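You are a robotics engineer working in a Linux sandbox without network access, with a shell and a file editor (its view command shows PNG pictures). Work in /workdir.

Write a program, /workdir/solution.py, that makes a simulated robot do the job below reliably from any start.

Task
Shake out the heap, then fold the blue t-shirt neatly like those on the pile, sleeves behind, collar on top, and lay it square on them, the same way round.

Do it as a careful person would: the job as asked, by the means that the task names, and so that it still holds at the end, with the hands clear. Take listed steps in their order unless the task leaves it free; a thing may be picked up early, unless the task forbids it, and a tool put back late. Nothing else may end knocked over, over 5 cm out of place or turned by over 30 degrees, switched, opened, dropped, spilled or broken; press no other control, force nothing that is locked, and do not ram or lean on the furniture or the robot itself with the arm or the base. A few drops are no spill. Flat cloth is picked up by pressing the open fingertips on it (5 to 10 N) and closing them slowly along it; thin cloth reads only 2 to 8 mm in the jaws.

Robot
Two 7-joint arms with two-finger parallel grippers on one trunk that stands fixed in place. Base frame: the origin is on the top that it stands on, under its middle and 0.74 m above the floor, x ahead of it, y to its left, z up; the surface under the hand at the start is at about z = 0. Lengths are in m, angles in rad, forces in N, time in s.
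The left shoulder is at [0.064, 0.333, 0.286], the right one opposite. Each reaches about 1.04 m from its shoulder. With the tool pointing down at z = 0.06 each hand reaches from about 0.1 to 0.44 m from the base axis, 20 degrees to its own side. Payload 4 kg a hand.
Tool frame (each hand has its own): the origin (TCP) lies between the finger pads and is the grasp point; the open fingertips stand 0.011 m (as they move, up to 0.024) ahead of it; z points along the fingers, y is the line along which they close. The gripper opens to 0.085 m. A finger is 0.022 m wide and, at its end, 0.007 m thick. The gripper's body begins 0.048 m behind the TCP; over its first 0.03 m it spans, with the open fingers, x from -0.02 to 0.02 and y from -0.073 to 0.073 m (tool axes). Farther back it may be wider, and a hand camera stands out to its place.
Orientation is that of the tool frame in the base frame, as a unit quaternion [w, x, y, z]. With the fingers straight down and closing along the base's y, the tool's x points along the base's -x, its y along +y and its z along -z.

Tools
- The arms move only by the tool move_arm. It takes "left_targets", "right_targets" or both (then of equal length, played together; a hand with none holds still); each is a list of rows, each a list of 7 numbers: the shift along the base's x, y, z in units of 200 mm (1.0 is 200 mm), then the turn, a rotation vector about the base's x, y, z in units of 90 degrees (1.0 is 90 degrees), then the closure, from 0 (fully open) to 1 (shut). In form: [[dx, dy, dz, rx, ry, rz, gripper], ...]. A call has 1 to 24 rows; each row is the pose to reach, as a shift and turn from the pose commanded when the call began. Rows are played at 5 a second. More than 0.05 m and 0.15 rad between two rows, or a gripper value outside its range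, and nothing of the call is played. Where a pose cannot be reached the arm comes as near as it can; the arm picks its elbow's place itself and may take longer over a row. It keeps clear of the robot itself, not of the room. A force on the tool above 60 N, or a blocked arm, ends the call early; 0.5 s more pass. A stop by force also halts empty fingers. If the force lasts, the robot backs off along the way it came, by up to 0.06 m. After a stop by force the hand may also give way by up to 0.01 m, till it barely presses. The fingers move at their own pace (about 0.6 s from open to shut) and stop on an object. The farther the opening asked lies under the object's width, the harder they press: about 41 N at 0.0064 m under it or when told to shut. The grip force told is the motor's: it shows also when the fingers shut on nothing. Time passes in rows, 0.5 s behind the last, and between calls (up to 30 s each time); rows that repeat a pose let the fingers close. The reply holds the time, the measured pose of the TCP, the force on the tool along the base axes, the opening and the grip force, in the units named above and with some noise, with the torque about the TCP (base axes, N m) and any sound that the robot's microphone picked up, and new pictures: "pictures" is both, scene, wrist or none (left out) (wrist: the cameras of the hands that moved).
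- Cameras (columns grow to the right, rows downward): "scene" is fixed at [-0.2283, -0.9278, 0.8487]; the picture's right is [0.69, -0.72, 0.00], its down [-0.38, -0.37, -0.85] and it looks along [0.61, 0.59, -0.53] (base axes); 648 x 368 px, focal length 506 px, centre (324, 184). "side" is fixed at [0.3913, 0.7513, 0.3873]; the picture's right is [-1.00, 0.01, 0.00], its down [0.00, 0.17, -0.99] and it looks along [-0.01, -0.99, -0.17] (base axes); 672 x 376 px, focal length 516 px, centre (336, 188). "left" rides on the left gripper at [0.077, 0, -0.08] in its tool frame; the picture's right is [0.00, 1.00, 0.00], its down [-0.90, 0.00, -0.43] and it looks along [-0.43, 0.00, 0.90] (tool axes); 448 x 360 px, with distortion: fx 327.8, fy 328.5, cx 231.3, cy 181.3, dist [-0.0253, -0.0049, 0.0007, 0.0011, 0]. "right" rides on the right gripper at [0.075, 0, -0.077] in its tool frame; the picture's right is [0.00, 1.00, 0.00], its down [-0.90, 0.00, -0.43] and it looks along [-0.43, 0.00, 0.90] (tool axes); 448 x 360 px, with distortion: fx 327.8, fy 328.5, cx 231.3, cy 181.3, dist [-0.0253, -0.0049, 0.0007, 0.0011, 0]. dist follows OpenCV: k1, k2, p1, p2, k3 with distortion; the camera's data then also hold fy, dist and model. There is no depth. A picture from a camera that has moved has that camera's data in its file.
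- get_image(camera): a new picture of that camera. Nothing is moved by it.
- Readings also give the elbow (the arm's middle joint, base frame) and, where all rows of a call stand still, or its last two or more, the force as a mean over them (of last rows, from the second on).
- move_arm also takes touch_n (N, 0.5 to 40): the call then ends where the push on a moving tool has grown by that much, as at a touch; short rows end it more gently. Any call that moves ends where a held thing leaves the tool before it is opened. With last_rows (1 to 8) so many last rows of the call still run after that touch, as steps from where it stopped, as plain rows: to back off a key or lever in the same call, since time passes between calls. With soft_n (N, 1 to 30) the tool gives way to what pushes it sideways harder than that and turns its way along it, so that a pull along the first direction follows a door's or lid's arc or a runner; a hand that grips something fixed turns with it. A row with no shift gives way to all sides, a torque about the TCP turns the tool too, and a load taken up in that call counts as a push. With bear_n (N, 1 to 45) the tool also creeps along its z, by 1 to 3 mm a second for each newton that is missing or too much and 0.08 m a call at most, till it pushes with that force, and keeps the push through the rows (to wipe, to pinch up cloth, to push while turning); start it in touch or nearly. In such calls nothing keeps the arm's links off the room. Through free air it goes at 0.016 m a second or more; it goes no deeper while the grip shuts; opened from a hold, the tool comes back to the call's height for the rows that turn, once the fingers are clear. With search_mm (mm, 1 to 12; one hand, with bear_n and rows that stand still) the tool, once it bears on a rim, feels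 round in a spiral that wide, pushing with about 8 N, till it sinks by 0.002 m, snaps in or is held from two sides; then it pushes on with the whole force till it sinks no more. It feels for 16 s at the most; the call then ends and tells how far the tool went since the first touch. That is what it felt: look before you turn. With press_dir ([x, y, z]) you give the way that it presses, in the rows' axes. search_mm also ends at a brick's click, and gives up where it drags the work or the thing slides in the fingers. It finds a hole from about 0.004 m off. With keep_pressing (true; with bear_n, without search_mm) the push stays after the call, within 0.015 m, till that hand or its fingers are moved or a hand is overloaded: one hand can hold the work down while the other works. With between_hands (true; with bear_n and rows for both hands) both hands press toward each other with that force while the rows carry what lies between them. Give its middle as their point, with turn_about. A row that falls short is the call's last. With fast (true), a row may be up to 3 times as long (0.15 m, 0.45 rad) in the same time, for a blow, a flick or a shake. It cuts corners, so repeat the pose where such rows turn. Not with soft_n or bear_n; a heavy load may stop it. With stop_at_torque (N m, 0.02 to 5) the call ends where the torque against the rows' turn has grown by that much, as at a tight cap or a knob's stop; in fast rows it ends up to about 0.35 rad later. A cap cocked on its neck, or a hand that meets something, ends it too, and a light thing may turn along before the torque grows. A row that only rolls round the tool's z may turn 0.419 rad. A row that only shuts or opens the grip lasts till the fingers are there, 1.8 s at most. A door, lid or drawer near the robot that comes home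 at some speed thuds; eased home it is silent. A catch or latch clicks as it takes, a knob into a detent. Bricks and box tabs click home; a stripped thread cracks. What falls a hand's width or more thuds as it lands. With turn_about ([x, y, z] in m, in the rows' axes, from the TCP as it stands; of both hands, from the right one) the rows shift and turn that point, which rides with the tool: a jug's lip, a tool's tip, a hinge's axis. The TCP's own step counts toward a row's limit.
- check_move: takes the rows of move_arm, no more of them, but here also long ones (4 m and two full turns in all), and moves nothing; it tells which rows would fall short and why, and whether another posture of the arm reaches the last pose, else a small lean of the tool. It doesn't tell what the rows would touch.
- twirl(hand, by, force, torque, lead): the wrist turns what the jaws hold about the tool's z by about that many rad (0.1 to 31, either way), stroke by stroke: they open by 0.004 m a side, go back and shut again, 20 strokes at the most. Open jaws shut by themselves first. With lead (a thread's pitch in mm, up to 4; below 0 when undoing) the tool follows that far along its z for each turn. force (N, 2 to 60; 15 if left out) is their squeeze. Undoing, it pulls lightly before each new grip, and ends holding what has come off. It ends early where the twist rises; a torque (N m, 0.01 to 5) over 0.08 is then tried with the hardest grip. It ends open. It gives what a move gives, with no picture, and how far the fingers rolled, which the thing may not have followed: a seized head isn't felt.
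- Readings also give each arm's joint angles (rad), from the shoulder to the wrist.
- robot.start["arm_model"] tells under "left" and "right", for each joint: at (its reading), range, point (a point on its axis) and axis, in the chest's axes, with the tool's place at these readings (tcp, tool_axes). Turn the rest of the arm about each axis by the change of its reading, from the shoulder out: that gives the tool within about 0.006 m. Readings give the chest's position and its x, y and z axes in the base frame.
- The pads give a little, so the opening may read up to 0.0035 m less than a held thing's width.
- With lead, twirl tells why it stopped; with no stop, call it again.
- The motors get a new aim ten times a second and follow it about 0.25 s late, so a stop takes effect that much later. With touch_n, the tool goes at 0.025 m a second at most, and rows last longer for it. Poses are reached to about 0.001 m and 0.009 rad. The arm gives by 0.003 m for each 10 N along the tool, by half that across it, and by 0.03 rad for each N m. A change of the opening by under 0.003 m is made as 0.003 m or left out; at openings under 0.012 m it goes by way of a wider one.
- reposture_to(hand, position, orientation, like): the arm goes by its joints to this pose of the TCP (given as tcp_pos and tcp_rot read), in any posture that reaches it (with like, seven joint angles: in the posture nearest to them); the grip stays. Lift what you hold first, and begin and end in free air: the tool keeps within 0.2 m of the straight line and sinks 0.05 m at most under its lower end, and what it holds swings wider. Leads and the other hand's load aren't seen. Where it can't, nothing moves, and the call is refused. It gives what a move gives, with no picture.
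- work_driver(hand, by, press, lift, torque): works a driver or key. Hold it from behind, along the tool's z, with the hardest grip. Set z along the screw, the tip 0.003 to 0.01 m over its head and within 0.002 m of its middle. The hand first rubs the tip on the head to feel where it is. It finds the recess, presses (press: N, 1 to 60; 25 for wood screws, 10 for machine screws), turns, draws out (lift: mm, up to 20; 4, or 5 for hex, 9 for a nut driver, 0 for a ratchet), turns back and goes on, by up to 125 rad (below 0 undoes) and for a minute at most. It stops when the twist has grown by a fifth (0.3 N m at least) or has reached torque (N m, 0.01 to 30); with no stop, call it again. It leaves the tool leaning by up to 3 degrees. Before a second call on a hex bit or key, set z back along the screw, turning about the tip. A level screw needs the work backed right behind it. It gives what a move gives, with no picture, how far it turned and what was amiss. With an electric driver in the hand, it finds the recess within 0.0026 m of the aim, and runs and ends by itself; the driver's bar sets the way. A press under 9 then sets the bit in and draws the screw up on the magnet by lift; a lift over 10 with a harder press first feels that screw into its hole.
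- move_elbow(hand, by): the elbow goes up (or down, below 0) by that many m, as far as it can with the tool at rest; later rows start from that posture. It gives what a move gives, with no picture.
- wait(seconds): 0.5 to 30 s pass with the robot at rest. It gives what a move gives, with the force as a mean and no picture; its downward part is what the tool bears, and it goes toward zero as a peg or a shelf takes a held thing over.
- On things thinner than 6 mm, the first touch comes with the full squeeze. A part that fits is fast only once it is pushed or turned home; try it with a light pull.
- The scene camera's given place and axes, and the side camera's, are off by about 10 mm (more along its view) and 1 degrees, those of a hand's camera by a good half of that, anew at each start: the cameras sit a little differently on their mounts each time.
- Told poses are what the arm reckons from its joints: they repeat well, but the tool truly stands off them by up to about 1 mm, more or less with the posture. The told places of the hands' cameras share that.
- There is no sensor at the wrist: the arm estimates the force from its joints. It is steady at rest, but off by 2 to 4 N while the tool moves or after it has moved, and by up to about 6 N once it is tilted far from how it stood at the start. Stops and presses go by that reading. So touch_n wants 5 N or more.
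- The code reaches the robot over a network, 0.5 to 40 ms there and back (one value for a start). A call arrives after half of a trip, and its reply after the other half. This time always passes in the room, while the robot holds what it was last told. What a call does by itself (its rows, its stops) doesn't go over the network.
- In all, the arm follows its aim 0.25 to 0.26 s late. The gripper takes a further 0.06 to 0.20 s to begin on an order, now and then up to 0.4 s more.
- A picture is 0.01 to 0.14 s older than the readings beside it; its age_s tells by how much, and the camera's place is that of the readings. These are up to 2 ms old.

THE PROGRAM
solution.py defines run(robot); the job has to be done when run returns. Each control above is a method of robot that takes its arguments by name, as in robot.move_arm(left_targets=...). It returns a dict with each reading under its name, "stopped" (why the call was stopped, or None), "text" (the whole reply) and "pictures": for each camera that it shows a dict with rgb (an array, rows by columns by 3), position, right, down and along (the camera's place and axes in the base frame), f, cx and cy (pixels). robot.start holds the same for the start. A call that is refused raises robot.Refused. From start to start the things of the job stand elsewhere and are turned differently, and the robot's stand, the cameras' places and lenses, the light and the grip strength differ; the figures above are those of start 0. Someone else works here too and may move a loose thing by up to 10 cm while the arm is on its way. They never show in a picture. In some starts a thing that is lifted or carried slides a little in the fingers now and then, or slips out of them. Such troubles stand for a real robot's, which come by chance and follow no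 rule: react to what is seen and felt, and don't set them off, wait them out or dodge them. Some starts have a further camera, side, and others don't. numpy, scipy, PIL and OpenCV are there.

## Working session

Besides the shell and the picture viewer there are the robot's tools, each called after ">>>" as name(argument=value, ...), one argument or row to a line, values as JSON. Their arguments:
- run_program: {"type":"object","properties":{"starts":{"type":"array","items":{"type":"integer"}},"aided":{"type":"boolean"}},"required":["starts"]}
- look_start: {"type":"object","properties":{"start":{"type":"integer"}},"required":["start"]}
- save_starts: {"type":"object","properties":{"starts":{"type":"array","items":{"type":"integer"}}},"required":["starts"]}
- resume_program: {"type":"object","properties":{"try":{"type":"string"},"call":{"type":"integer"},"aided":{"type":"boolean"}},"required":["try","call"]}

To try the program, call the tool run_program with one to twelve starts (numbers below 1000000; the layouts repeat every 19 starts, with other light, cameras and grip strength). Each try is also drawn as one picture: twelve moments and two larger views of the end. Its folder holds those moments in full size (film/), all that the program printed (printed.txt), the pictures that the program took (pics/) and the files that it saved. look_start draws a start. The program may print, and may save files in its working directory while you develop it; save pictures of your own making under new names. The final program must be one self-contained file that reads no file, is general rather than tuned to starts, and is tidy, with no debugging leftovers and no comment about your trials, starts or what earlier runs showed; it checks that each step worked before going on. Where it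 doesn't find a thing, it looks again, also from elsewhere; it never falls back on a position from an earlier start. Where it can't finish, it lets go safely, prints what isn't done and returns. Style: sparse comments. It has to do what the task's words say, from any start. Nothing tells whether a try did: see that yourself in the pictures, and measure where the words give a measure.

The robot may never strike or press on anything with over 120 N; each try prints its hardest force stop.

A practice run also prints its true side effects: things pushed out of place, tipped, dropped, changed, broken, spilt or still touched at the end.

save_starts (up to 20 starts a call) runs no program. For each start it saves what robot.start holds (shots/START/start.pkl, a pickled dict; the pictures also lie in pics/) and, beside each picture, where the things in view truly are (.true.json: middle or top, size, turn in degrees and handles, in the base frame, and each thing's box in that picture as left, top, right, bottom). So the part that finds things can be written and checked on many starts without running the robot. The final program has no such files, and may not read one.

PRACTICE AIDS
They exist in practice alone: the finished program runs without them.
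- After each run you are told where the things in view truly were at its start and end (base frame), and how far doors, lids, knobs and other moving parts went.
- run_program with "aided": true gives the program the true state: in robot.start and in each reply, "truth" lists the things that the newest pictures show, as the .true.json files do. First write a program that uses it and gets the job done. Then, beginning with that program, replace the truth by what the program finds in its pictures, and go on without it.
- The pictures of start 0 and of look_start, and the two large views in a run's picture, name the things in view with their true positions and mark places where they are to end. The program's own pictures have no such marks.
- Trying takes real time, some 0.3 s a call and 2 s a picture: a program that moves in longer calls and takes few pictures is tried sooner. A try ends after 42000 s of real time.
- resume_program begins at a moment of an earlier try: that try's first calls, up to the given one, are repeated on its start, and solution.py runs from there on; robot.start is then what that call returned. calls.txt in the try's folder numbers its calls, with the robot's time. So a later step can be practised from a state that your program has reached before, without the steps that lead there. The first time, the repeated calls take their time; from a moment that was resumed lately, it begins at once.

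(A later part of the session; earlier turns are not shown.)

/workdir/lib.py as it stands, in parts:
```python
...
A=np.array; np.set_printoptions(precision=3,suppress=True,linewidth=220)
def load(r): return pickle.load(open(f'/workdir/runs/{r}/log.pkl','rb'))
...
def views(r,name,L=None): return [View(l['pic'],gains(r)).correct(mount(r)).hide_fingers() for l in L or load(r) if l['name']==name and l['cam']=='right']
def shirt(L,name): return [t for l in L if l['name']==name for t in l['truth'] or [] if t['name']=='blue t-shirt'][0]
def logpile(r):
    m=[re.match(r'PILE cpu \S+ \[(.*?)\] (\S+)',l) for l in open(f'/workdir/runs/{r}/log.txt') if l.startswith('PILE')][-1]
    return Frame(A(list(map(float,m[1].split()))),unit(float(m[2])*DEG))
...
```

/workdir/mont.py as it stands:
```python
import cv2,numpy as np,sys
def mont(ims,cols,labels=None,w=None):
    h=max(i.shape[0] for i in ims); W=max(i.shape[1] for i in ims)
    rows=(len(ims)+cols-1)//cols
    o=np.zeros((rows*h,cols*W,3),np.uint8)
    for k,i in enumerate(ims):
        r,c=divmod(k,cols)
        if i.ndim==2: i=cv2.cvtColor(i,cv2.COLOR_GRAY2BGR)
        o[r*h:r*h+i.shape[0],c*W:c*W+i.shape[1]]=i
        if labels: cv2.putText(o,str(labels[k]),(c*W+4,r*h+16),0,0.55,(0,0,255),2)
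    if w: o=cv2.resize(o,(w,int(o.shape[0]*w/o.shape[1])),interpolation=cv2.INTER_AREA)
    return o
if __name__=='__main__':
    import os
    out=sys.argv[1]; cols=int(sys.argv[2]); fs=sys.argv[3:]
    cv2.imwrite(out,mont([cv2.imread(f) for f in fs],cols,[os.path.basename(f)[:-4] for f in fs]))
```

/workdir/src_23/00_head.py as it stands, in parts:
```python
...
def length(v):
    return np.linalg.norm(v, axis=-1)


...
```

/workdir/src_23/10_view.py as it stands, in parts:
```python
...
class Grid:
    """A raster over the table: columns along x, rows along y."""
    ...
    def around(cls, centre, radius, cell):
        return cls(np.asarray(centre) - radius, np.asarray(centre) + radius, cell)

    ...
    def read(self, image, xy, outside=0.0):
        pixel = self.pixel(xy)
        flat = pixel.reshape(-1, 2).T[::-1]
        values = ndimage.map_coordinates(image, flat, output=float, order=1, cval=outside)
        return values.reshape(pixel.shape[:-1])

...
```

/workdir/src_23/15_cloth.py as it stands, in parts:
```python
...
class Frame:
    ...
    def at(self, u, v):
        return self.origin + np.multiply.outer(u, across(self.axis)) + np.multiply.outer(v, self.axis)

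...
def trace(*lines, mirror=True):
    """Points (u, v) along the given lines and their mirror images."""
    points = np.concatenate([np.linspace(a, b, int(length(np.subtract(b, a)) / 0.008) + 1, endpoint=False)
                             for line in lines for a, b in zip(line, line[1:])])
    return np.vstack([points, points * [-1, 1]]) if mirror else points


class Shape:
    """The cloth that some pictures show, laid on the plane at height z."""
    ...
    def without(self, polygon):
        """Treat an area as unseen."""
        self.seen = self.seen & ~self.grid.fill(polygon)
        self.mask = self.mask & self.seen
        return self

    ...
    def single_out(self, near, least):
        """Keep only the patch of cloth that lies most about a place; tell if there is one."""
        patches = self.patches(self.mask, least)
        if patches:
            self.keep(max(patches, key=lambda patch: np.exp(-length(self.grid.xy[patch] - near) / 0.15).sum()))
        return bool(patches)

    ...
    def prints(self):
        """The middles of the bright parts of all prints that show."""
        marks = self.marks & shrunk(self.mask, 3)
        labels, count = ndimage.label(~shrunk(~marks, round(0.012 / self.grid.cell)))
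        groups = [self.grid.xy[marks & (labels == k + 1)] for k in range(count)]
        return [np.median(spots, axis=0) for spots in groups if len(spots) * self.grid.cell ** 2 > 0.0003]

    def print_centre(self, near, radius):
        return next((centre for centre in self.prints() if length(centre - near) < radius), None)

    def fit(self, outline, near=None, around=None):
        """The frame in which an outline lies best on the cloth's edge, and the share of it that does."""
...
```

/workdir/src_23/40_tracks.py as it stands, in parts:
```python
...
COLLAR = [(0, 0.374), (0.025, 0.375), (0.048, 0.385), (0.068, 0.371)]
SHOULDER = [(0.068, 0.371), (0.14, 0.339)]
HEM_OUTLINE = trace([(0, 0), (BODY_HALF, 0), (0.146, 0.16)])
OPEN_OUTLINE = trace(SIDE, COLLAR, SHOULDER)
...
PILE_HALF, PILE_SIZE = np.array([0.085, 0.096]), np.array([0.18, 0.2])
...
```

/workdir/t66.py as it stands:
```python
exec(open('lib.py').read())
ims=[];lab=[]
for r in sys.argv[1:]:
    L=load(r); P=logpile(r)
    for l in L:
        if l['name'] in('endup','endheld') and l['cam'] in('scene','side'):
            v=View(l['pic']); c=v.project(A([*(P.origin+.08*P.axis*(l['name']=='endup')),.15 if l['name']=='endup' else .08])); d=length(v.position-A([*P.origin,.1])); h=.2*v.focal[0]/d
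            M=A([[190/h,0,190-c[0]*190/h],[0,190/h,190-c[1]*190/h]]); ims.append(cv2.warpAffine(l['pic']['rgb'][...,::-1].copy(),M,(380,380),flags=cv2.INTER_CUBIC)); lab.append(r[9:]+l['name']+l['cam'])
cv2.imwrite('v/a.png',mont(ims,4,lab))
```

View /workdir/v/a.png

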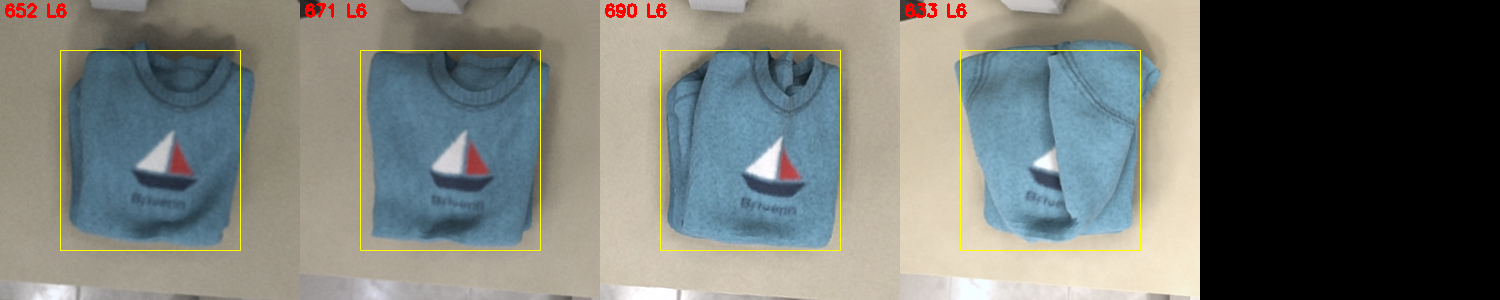

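```bash
cd /workdir && python3 t66.py 023_start652 023_start671 023_start690; sed -n '/ACTION end$/,/FAULTS/p' runs/023_start671/log.txt | cut -c1-230
```

```text
ACTION end
FRAME [0.226 0.165] -91.8
#120 t=266.2 move_arm r5 2.5s/9 | l [-0.187  0.141  0.305] F[-2  0  2] w0.0000 q[ 2.6  0.   0.1  1.8 -0.   1.3 -0.1] | r [ 0.288 -0.208  0.455] F[ 1  0 -1] w0.0850 q[ 1.5 -0.3  0.4  1.7  0.4  1.7 -1.1] 
#121 t=268.7 reposture r0 2.5s/12 | r [ 0.288 -0.209  0.455] F[ 0 -1 -1] w0.0850 q[ 0.8 -0.3  0.   1.6  0.3  1.6 -0.8] 
#122 t=269.8 move_arm r3 1.1s/4 | l [-0.184  0.135  0.3  ] F[-2  2  2] w0.0000 q[ 2.6  0.   0.2  1.8 -0.   1.3 -0.1] | r [ 0.303 -0.341  0.435] F[-1 -1 -1] w0.0850 q[ 0.7 -0.4  0.3  1.8  0.3  1.5 -0.5] 
#123 t=273.5 reposture r0 3.7s/12 | r [ 0.303 -0.341  0.435] F[-1  0 -1] w0.0850 q[-0.1 -0.4 -0.1  1.8  0.   1.5 -0.1] 
#124 t=275.4 move_arm r3 1.9s/7 | l [-0.181  0.129  0.295] F[-2  1  2] w0.0000 q[ 2.6  0.   0.2  1.9 -0.   1.3 -0.1] | r [ 0.248 -0.461  0.414] F[ 0 -1 -2] w0.0850 q[-0.2 -0.4  0.3  1.8  0.1  1.5  0.3] 
#125 t=278.8 reposture r0 3.4s/12 | r [ 0.248 -0.461  0.414] F[ 0  1 -1] w0.0850 q[-0.9 -0.4 -0.1  1.8 -0.2  1.5  0.7] 
#126 t=281.0 move_arm r5 2.2s/8 | l [-0.174  0.116  0.286] F[-1  2  1] w0.0000 q[ 2.6  0.1  0.2  1.9 -0.   1.2 -0. ] | r [ 0.048 -0.533  0.375] F[-1 -1 -1] w0.0850 q[-1.  -0.4  0.5  1.9  0.   1.5  1.3] 
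#127 t=284.0 reposture r0 3.0s/11 | r [ 0.048 -0.534  0.375] F[ 0  0 -1] w0.0850 q[-1.9 -0.3 -0.   1.9 -0.2  1.5  1.7] 
#128 t=285.6 move_arm r5 1.6s/6 | l [-0.165  0.102  0.274] F[0 2 3] w0.0000 q[ 2.5  0.1  0.2  1.9 -0.   1.2  0. ] | r [-0.103 -0.389  0.331] F[ 1 -2 -1] w0.0850 q[-2.1 -0.3  0.5  2.   0.1  1.5  2.3] 
FIT PILE_OUTLINE [-0.139 -0.378] 4.8 1.00
PILE cpu 0.4 [-0.139 -0.378] 4.8 0.04123985214321837 [ 0.002 -0.     0.    -0.002  0.003  0.   ]
PLAN cpu 0.1 0 ('right',) strain 0.1 cost 0.3
#130 t=290.7 move_arm r21 5.1s/18 | l [-0.165  0.124  0.275] F[0 0 2] w0.0000 q[ 2.5  0.1  0.1  1.9 -0.   1.2  0. ] | r [ 0.304 -0.154  0.214] F[ 0 -1 -1] w0.0598 q[-0.3  0.3 -1.2  2.1  0.4  1.   1.1] 
#131 t=294.4 reposture r0 3.7s/12 | r [ 0.305 -0.155  0.213] F[ 0 -2 -2] w0.0598 q[ 0.6  0.1 -0.   2.1  0.1  0.9  1.4] 
#132 t=296.5 move_arm r8 2.1s/10 | l [-0.165  0.102  0.274] F[-2  2  2] w0.0000 q[ 2.5  0.1  0.2  1.9 -0.   1.2  0. ] | r [ 0.224 -0.021  0.14 ] F[-1 -2  0] w0.0504 q[ 0.9  0.4 -0.3  2.1  0.1  0.7  1.9] 
MOVED False
#135 t=298.1 move_arm r4 1.6s/24 | r [ 0.224 -0.021  0.023] F[-2 -1 10] w0.0511 q[ 1.   0.6 -0.2  2.2  0.3  0.4  1.7] 
#136 t=299.3 move_arm r1 1.2s/55 | r [ 0.224 -0.02   0.027] F[ 1  1 12] w0.0079 q[ 1.   0.6 -0.2  2.2  0.3  0.4  1.7] 
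#137 t=301.9 move_arm r7 2.6s/106 | r [ 0.224 -0.02   0.279] F[ 0  0 -2] w0.0043 q[ 0.8  0.2 -0.3  1.8  0.1  1.2  1.9] 
#138 t=307.4 move_arm r24 5.5s/208 | r [ 0.074 -0.529  0.28 ] F[ 1  0 -2] w0.0036 q[-0.4 -0.3  0.8  2.1  0.2  1.3  1.1] 
#139 t=308.5 move_arm r3 1.1s/43 | r [ 0.008 -0.546  0.28 ] F[ 0  0 -1] w0.0036 q[-0.5 -0.2  1.   2.1  0.2  1.3  1.1] 
#142 t=310.3 reposture r0 1.8s/57 | r [ 0.008 -0.546  0.28 ] F[ 1  0 -1] w0.0036 q[-0.9 -0.1  0.8  2.1  0.1  1.3  1.2] 
#143 t=312.0 reposture r0 1.7s/48 | r [ 0.008 -0.546  0.279] F[ 0  0 -1] w0.0036 q[-1.3 -0.1  0.4  2.1  0.1  1.3  1.3] 
#144 t=313.7 reposture r0 1.7s/47 | r [ 0.008 -0.546  0.28 ] F[ 0 -1 -1] w0.0036 q[-1.6 -0.1  0.1  2.   0.1  1.3  1.4] 
#145 t=318.0 move_arm r15 4.3s/151 | r [-0.22  -0.386  0.087] F[ 0  0 -1] w0.0036 q[-2.5  0.5  0.6  2.2 -0.4  0.8  1.9] 
#148 t=319.4 move_arm r3 1.4s/41 | r [-0.22  -0.386  0.091] F[ 0  0 -2] w0.0349 q[-2.5  0.5  0.6  2.1 -0.4  0.8  1.9] 
#149 t=320.3 move_arm r2 0.9s/9 | r [-0.219 -0.385  0.168] F[ 0  0 -2] w0.0349 q[-2.4  0.3  0.7  2.1 -0.2  1.   1.7] 
#150 t=321.8 move_arm r4 1.5s/5 | l [-0.165  0.103  0.273] F[-1  1  2] w0.0000 q[ 2.5  0.1  0.2  1.9 -0.   1.2  0. ] | r [-0.13  -0.41   0.311] F[ 0  1 -1] w0.0853 q[-2.2 -0.3  0.5  2.1  0.   1.3  1.4] 
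#152 t=326.5 move_arm r20 4.7s/18 | l [-0.165  0.103  0.274] F[-2 -1  2] w0.0000 q[ 2.5  0.1  0.2  1.9 -0.   1.2  0. ] | r [-0.117 -0.4    0.311] F[ 0 -1  0] w0.0853 q[-2.7 -0.3 -0.3  2.1  0.2  1.3 -1.6] 
FAULTS []
```

View /workdir/v/a.png

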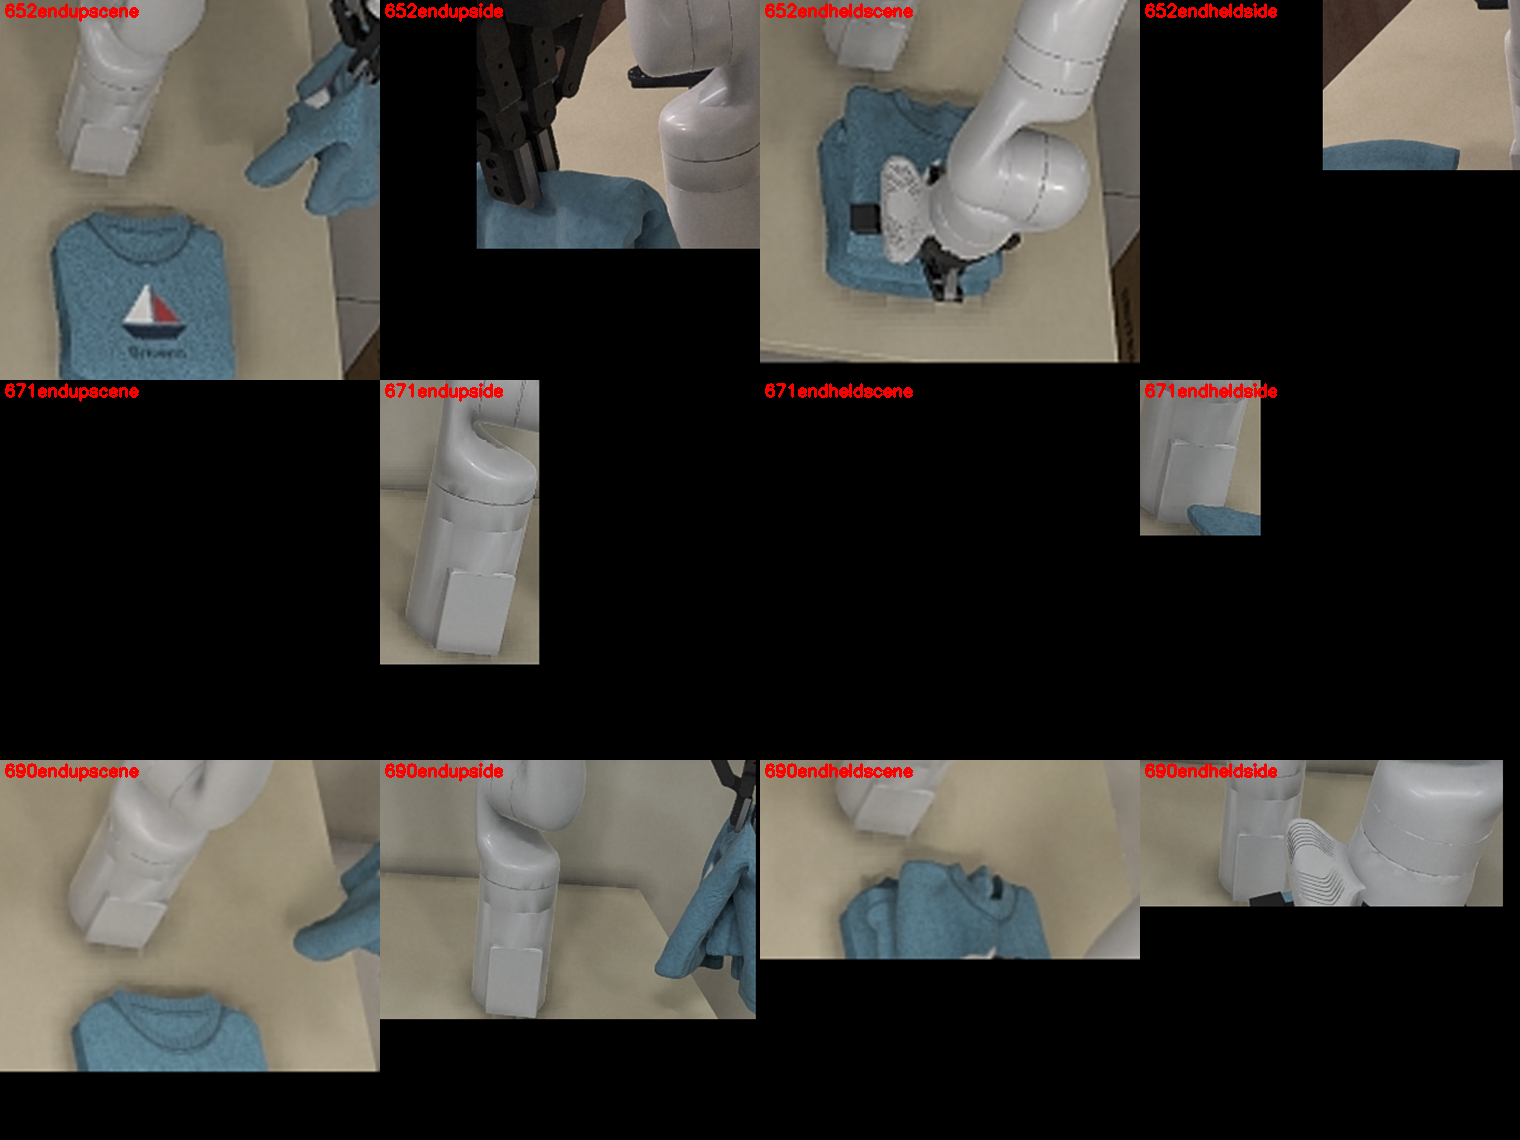

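```bash
cd /workdir && cat lib.py ed.py t22.py | head -120
```

```text
import os,sys,pickle,glob,re,time
exec(''.join(open(f).read() for f in sorted(glob.glob('/workdir/src/[0-5]*.py'))))
from mont import mont
A=np.array; np.set_printoptions(precision=3,suppress=True,linewidth=220)
def load(r): return pickle.load(open(f'/workdir/runs/{r}/log.pkl','rb'))
def calls(r): return pickle.load(open(f'/workdir/runs/{r}/calls.pkl','rb'))
def sid(r): return int(r.split('start')[1].split('_')[0])
def start(r): return pickle.load(open(f'/workdir/shots/{sid(r)%19}/start.pkl','rb'))
def mount(r):
    if r[:3] in('014','015') and os.path.exists('/workdir/mounts2.pkl'): return pickle.load(open('/workdir/mounts2.pkl','rb')).get(r,np.zeros(6))
    if '016'<=r[:3]<='021': return mount('015'+r[3:])
    if r.startswith('012'): return pickle.load(open('/workdir/mounts.pkl','rb'))[r]
    m=[l for l in open(f'/workdir/runs/{r}/log.txt') if l.startswith(('SEEN','PILE'))]
    return np.append(A(list(map(float,re.findall(r'\[([^\[\]]*)\]',m[-1])[-1].split()))) if m else np.zeros(6),0)[:6]
def gains(r,c='right'):
    if '016'<=r[:3]<='021': r='015'+r[3:]
    return white_balance(dict(rgb=cv2.imread(f'/workdir/runs/{r}/pics/000_{c}.png')[...,::-1].copy()))
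def views(r,name,L=None): return [View(l['pic'],gains(r)).correct(mount(r)).hide_fingers() for l in L or load(r) if l['name']==name and l['cam']=='right']
def shirt(L,name): return [t for l in L if l['name']==name for t in l['truth'] or [] if t['name']=='blue t-shirt'][0]
def logpile(r):
    m=[re.match(r'PILE cpu \S+ \[(.*?)\] (\S+)',l) for l in open(f'/workdir/runs/{r}/log.txt') if l.startswith('PILE')][-1]
    return Frame(A(list(map(float,m[1].split()))),unit(float(m[2])*DEG))
def pile(L,r=None):
    if not any(l['truth'] for l in L): return logpile(r)
    p=max([t for l in L for t in l['truth'] or [] if t['name']=='folded blue t-shirt'][:4],key=lambda t:t['centre'][2]); return Frame(A(p['centre'][:2]),unit((p['yaw']+90)*DEG))
def runs(*b): return sorted(r.split('/')[-1] for k in b for r in glob.glob('/workdir/runs/%03d_*'%k))
WALLS=pickle.load(open('/workdir/walls.pkl','rb'))
def sub(f,a,b,cnt=1):
    s=open(f).read(); assert a in s,(f,a); open(f,'w').write(s.replace(a,b) if cnt==0 else s.replace(a,b,cnt))
def between(f,a,b,new):
    s=open(f).read(); i=s.index(a); j=s.index(b,i) if b else len(s); open(f,'w').write(s[:i]+new+s[j:])
H,V,C,R,E,T,J=('src/%s.py'%n for n in('00_head','10_view','15_cloth','20_arms','30_eye','40_tracks','50_job'))
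from lib import *
np.set_printoptions(precision=0)
def sh(V,c,z,P=None):
    S=Shape(V,Grid.around(c,.3,.002),z)
    if P: S.without(P.at(*((PILE_HALF+.012)*[[1,1],[1,-1],[-1,-1],[-1,1]]).T))
    return S.keep(S.patches(S.mask,.006)[0])
def frames(r):
    return [Frame(A(list(map(float,m[1].split()))),unit(float(m[2])*DEG)) for l in open(f'runs/{r}/log.txt') for m in [re.match(r'FRAME \[(.*)\] (\S+)',l)] if m]
if __name__=='__main__':
  for r in sys.argv[1:]:
    L=load(r); P=pile(L,r); F=frames(r); rows=A([.02,.1,.186,.27,.33])
    if len(F)<3: continue
    print(r)
    for name,f in(('side0',F[1]),('side1',F[2])):
        S=sh(views(r,name,L),f.at(0,.19),.01,P); l,rr=S.sides(f,rows); print('  ',name,'L',l*1e3,'R',rr*1e3,'W',(l+rr)*1e3,'ends',S.ends(f,-.07,-.03)*1e3,S.ends(f,.03,.07)*1e3)
    V=views(r,'end',L)
    if V:
        S=sh(V,P.origin,.055); l,rr=S.sides(P,A([-.08,-.04,0,.04,.07])); print('   end   L',l*1e3,'R',rr*1e3,'W',(l+rr)*1e3,'ends',S.ends(P,-.02,.02)*1e3,S.ends(P,-.1,.1)*1e3,'print',P.local(S.print_centre(P.origin,.08))*1e3)
```

```bash
cd /workdir && cat > t71.py <<'E'
exec(open('lib.py').read())
TOP_OUTLINE=trace(COLLAR,SHOULDER)
for r in sys.argv[1:]:
    L=load(r); names=[]
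    for l in L:
        if l['cam']=='right' and l['name'].startswith(('heap','s1','s2','down','draw')) and l['name'] not in names: names.append(l['name'])
    P=logpile(r)
    for n in names:
        V=views(r,n,L)[:2]; S=Shape(V,Grid.around(A([.3,-.05]),.45,.002),.005).without(P.at(*((PILE_HALF+.012)*[[1,1],[1,-1],[-1,-1],[-1,1]]).T))
        if not S.single_out(A([.3,-.05]),.006): continue
        t=time.time(); f,sh=S.fit(TOP_OUTLINE); t=time.time()-t
        try: T=shirt(L,n)
        except Exception: continue
        w,h=S.fit(OPEN_OUTLINE)[1],S.fit(HEM_OUTLINE)[1]
        print(r[:3],r[9:],'%-7s'%n,'area %.3f open %.2f hem %.2f top %.2f'%(S.area,w,h,sh),'err %.3f'%length(f.at(0,.37)-T['neck'][:2]) if f else None,'print',f and S.print_centre(f.at(0,.265),.05) is not None,len(S.prints()),'cpu %.1f'%t)
E
export OMP_NUM_THREADS=1; (python3 t71.py 023_start628 023_start630 023_start631 023_start635 023_start637 023_start640 > /tmp/a.txt & python3 t71.py 023_start690 022_start608 022_start609 022_start610 022_start611 022_start612 022_start614 022_start633 023_start645 > /tmp/b.txt; wait); cat /tmp/a.txt /tmp/b.txt
```

```text
023 628 heap    area 0.027 open 0.00 hem 0.42 top 0.70 err 0.146 print False 0 cpu 0.1
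023 628 s1      area 0.084 open 0.56 hem 1.00 top 0.68 err 0.127 print False 0 cpu 0.2
023 628 s2      area 0.114 open 1.00 hem 0.99 top 1.00 err 0.003 print True 1 cpu 0.2
023 628 down    area 0.033 open 0.00 hem 0.46 top 0.93 err 0.233 print False 0 cpu 0.1
023 628 s1_2    area 0.075 open 0.41 hem 0.69 top 0.84 err 0.103 print False 1 cpu 0.2
023 628 s1_3    area 0.109 open 0.64 hem 0.72 top 0.80 err 0.076 print True 1 cpu 0.2
023 628 s1_4    area 0.097 open 0.55 hem 0.62 top 0.89 err 0.084 print True 1 cpu 0.2
023 628 s1_5    area 0.090 open 0.69 hem 1.00 top 0.68 err 0.125 print False 0 cpu 0.2
023 628 s2_2    area 0.113 open 1.00 hem 1.00 top 1.00 err 0.005 print True 1 cpu 0.2
023 630 heap    area 0.027 open 0.00 hem 0.45 top 0.70 err 0.145 print False 0 cpu 0.1
023 630 s1      area 0.080 open 0.50 hem 0.99 top 0.68 err 0.172 print False 0 cpu 0.2
023 630 s2      area 0.112 open 1.00 hem 0.97 top 1.00 err 0.003 print True 1 cpu 0.2
023 630 down    area 0.029 open 0.00 hem 0.34 top 0.80 err 0.105 print False 0 cpu 0.1
023 630 s1_2    area 0.042 open 0.00 hem 0.64 top 0.75 err 0.124 print False 0 cpu 0.1
023 630 s1_3    area 0.053 open 0.00 hem 0.74 top 0.86 err 0.088 print False 0 cpu 0.1
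023 630 s1_4    area 0.060 open 0.00 hem 0.76 top 0.68 err 0.089 print False 0 cpu 0.2
023 630 s1_5    area 0.075 open 0.48 hem 0.77 top 0.81 err 0.203 print False 0 cpu 0.3
023 630 s1_6    area 0.109 open 0.84 hem 0.83 top 1.00 err 0.005 print False 0 cpu 0.2
023 630 down_2  area 0.041 open 0.00 hem 0.58 top 0.93 err 0.048 print False 0 cpu 0.1
023 630 s1_8    area 0.077 open 0.53 hem 0.94 top 0.70 err 0.147 print False 0 cpu 0.2
023 630 s2_2    area 0.109 open 1.00 hem 0.97 top 1.00 err 0.004 print True 1 cpu 0.2
023 631 heap    area 0.026 open 0.00 hem 0.52 top 0.68 err 0.145 print False 0 cpu 0.1
023 631 down    area 0.037 open 0.00 hem 0.73 top 0.84 err 0.079 print False 0 cpu 0.1
023 631 s1_2    area 0.074 open 0.52 hem 0.62 top 1.00 err 0.009 print False 0 cpu 0.2
023 631 s1_3    area 0.091 open 0.54 hem 0.77 top 1.00 err 0.011 print False 0 cpu 0.2
023 631 s1_4    area 0.086 open 0.69 hem 0.71 top 0.80 err 0.017 print False 0 cpu 0.2
023 631 s1_5    area 0.092 open 0.49 hem 0.64 top 1.00 err 0.010 print False 0 cpu 0.2
023 631 down_2  area 0.039 open 0.00 hem 0.65 top 0.77 err 0.177 print False 0 cpu 0.1
023 631 s1_6    area 0.066 open 0.53 hem 0.62 top 0.86 err 0.086 print False 0 cpu 0.2
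023 631 s1_7    area 0.075 open 0.48 hem 0.55 top 1.00 err 0.009 print False 0 cpu 0.2
023 631 s1_8    area 0.079 open 0.51 hem 0.65 top 1.00 err 0.012 print False 0 cpu 0.2
023 631 s1_9    area 0.080 open 0.58 hem 0.79 top 1.00 err 0.011 print False 0 cpu 0.2
023 631 s2      area 0.083 open 0.61 hem 0.69 top 0.89 err 0.088 print False 0 cpu 0.1
023 631 s1_10   area 0.081 open 0.62 hem 0.81 top 0.89 err 0.091 print False 0 cpu 0.2
023 631 s2_2    area 0.083 open 0.62 hem 0.62 top 0.98 err 0.007 print False 0 cpu 0.2
023 631 down_3  area 0.040 open 0.00 hem 0.64 top 0.64 err 0.088 print False 0 cpu 0.1
023 631 s1_11   area 0.057 open 0.00 hem 0.74 top 0.75 err 0.078 print False 0 cpu 0.2
023 635 heap    area 0.027 open 0.00 hem 0.55 top 0.70 err 0.146 print False 0 cpu 0.1
023 635 s1      area 0.085 open 0.57 hem 1.00 top 0.70 err 0.115 print False 0 cpu 0.2
023 635 down    area 0.053 open 0.00 hem 0.60 top 0.73 err 0.170 print False 0 cpu 0.2
023 635 s1_2    area 0.075 open 0.57 hem 0.76 top 0.87 err 0.052 print False 1 cpu 0.2
023 635 s1_3    area 0.103 open 0.86 hem 0.82 top 1.00 err 0.007 print True 1 cpu 0.2
023 635 s2_2    area 0.104 open 0.98 hem 0.99 top 1.00 err 0.005 print True 1 cpu 0.2
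023 637 heap    area 0.026 open 0.00 hem 0.26 top 0.70 err 0.148 print False 0 cpu 0.1
023 637 s1      area 0.083 open 0.55 hem 0.99 top 0.77 err 0.134 print False 0 cpu 0.2
023 637 down    area 0.029 open 0.00 hem 0.57 top 0.73 err 0.063 print False 0 cpu 0.1
023 637 s1_2    area 0.077 open 0.58 hem 0.97 top 0.75 err 0.098 print False 0 cpu 0.2
023 637 s2_2    area 0.106 open 1.00 hem 1.00 top 1.00 err 0.009 print True 1 cpu 0.2
023 640 heap    area 0.027 open 0.00 hem 0.37 top 0.70 err 0.143 print False 0 cpu 0.1
023 640 s1      area 0.086 open 0.59 hem 1.00 top 0.77 err 0.145 print False 0 cpu 0.2
023 640 s2      area 0.116 open 1.00 hem 1.00 top 1.00 err 0.004 print True 1 cpu 0.2
023 640 down    area 0.034 open 0.00 hem 0.50 top 0.70 err 0.137 print False 1 cpu 0.1
023 640 s1_2    area 0.052 open 0.00 hem 0.58 top 0.84 err 0.006 print True 1 cpu 0.2
023 640 s1_3    area 0.051 open 0.00 hem 0.63 top 0.73 err 0.115 print True 1 cpu 0.1
023 640 s1_4    area 0.061 open 0.00 hem 0.74 top 0.75 err 0.085 print True 1 cpu 0.1
023 640 s1_5    area 0.080 open 0.57 hem 0.95 top 0.73 err 0.151 print False 0 cpu 0.2
023 640 s2_2    area 0.112 open 1.00 hem 0.92 top 1.00 err 0.005 print False 0 cpu 0.2
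023 640 s1_6    area 0.085 open 0.65 hem 0.96 top 0.73 err 0.137 print False 0 cpu 0.2
023 640 s2_3    area 0.111 open 1.00 hem 1.00 top 1.00 err 0.005 print True 1 cpu 0.2
023 690 heap    area 0.027 open 0.00 hem 0.49 top 0.70 err 0.145 print False 0 cpu 0.1
023 690 s1      area 0.090 open 0.70 hem 1.00 top 0.68 err 0.110 print False 0 cpu 0.2
023 690 s2      area 0.112 open 1.00 hem 1.00 top 1.00 err 0.005 print True 1 cpu 0.2
023 690 down    area 0.033 open 0.00 hem 0.56 top 0.75 err 0.120 print False 1 cpu 0.1
023 690 s1_2    area 0.059 open 0.00 hem 0.72 top 0.70 err 0.192 print False 0 cpu 0.2
023 690 s1_3    area 0.111 open 0.91 hem 0.92 top 1.00 err 0.006 print True 1 cpu 0.2
023 690 down_2  area 0.078 open 0.44 hem 0.74 top 0.73 err 0.050 print False 0 cpu 0.2
023 690 s1_5    area 0.095 open 0.88 hem 0.88 top 1.00 err 0.009 print False 0 cpu 0.2
023 690 s1_6    area 0.094 open 0.90 hem 0.88 top 1.00 err 0.008 print False 0 cpu 0.2
023 690 down_3  area 0.095 open 0.88 hem 0.85 top 1.00 err 0.008 print False 0 cpu 0.2
023 690 s1_10   area 0.092 open 0.68 hem 0.73 top 1.00 err 0.006 print False 0 cpu 0.2
023 690 s1_15   area 0.092 open 0.72 hem 0.78 top 1.00 err 0.007 print False 0 cpu 0.2
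023 690 s2_3    area 0.093 open 0.59 hem 0.69 top 1.00 err 0.004 print False 0 cpu 0.2
023 690 s1_19   area 0.099 open 0.71 hem 0.65 top 1.00 err 0.003 print False 0 cpu 0.2
022 608 heap    area 0.026 open 0.00 hem 0.42 top 0.70 err 0.147 print False 0 cpu 0.1
022 608 s1      area 0.085 open 0.60 hem 1.00 top 0.76 err 0.142 print False 0 cpu 0.2
022 608 s2      area 0.112 open 1.00 hem 1.00 top 1.00 err 0.005 print True 1 cpu 0.2
022 609 heap    area 0.027 open 0.00 hem 0.21 top 0.68 err 0.146 print False 0 cpu 0.1
022 609 s1      area 0.085 open 0.54 hem 1.00 top 0.77 err 0.118 print False 0 cpu 0.2
022 609 s2      area 0.113 open 1.00 hem 1.00 top 1.00 err 0.006 print True 1 cpu 0.2
022 609 down    area 0.034 open 0.00 hem 0.42 top 0.77 err 0.230 print False 0 cpu 0.1
022 609 s1_2    area 0.079 open 0.00 hem 0.68 top 0.80 err 0.082 print True 1 cpu 0.1
022 609 s1_3    area 0.105 open 0.57 hem 0.56 top 0.86 err 0.070 print True 1 cpu 0.2
022 610 heap    area 0.027 open 0.00 hem 0.22 top 0.45 err 0.231 print False 0 cpu 0.1
022 610 s1      area 0.080 open 0.51 hem 0.99 top 0.66 err 0.171 print False 0 cpu 0.2
022 610 s2      area 0.111 open 1.00 hem 1.00 top 1.00 err 0.002 print True 1 cpu 0.2
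022 611 heap    area 0.027 open 0.00 hem 0.46 top 0.70 err 0.146 print False 0 cpu 0.1
022 611 s1      area 0.087 open 0.59 hem 1.00 top 0.80 err 0.140 print False 0 cpu 0.2
022 611 s2      area 0.115 open 1.00 hem 0.99 top 1.00 err 0.005 print True 1 cpu 0.2
022 614 heap    area 0.026 open 0.00 hem 0.47 top 0.75 err 0.135 print False 0 cpu 0.1
022 614 s1      area 0.080 open 0.51 hem 0.97 top 0.75 err 0.151 print False 0 cpu 0.2
022 614 s2      area 0.108 open 0.98 hem 0.96 top 1.00 err 0.006 print True 1 cpu 0.3
022 614 down    area 0.025 open 0.00 hem 0.40 top 0.80 err 0.070 print False 0 cpu 0.1
022 614 s1_2    area 0.031 open 0.00 hem 0.58 top 0.89 err 0.108 print False 0 cpu 0.1
022 633 heap    area 0.026 open 0.00 hem 0.61 top 0.70 err 0.144 print False 0 cpu 0.1
022 633 s1      area 0.079 open 0.51 hem 0.99 top 0.70 err 0.152 print False 0 cpu 0.2
022 633 s2      area 0.108 open 1.00 hem 0.97 top 1.00 err 0.006 print True 1 cpu 0.2
022 633 down    area 0.031 open 0.00 hem 0.56 top 0.70 err 0.108 print False 0 cpu 0.1
022 633 s1_2    area 0.040 open 0.00 hem 0.65 top 0.68 err 0.190 print False 0 cpu 0.1
022 633 s1_5    area 0.050 open 0.00 hem 0.63 top 0.73 err 0.208 print False 0 cpu 0.2
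023 645 heap    area 0.026 open 0.00 hem 0.49 top 0.68 err 0.146 print False 0 cpu 0.1
023 645 s1      area 0.084 open 0.51 hem 1.00 top 0.73 err 0.137 print False 0 cpu 0.2
023 645 s2      area 0.114 open 1.00 hem 1.00 top 1.00 err 0.006 print True 1 cpu 0.2
```

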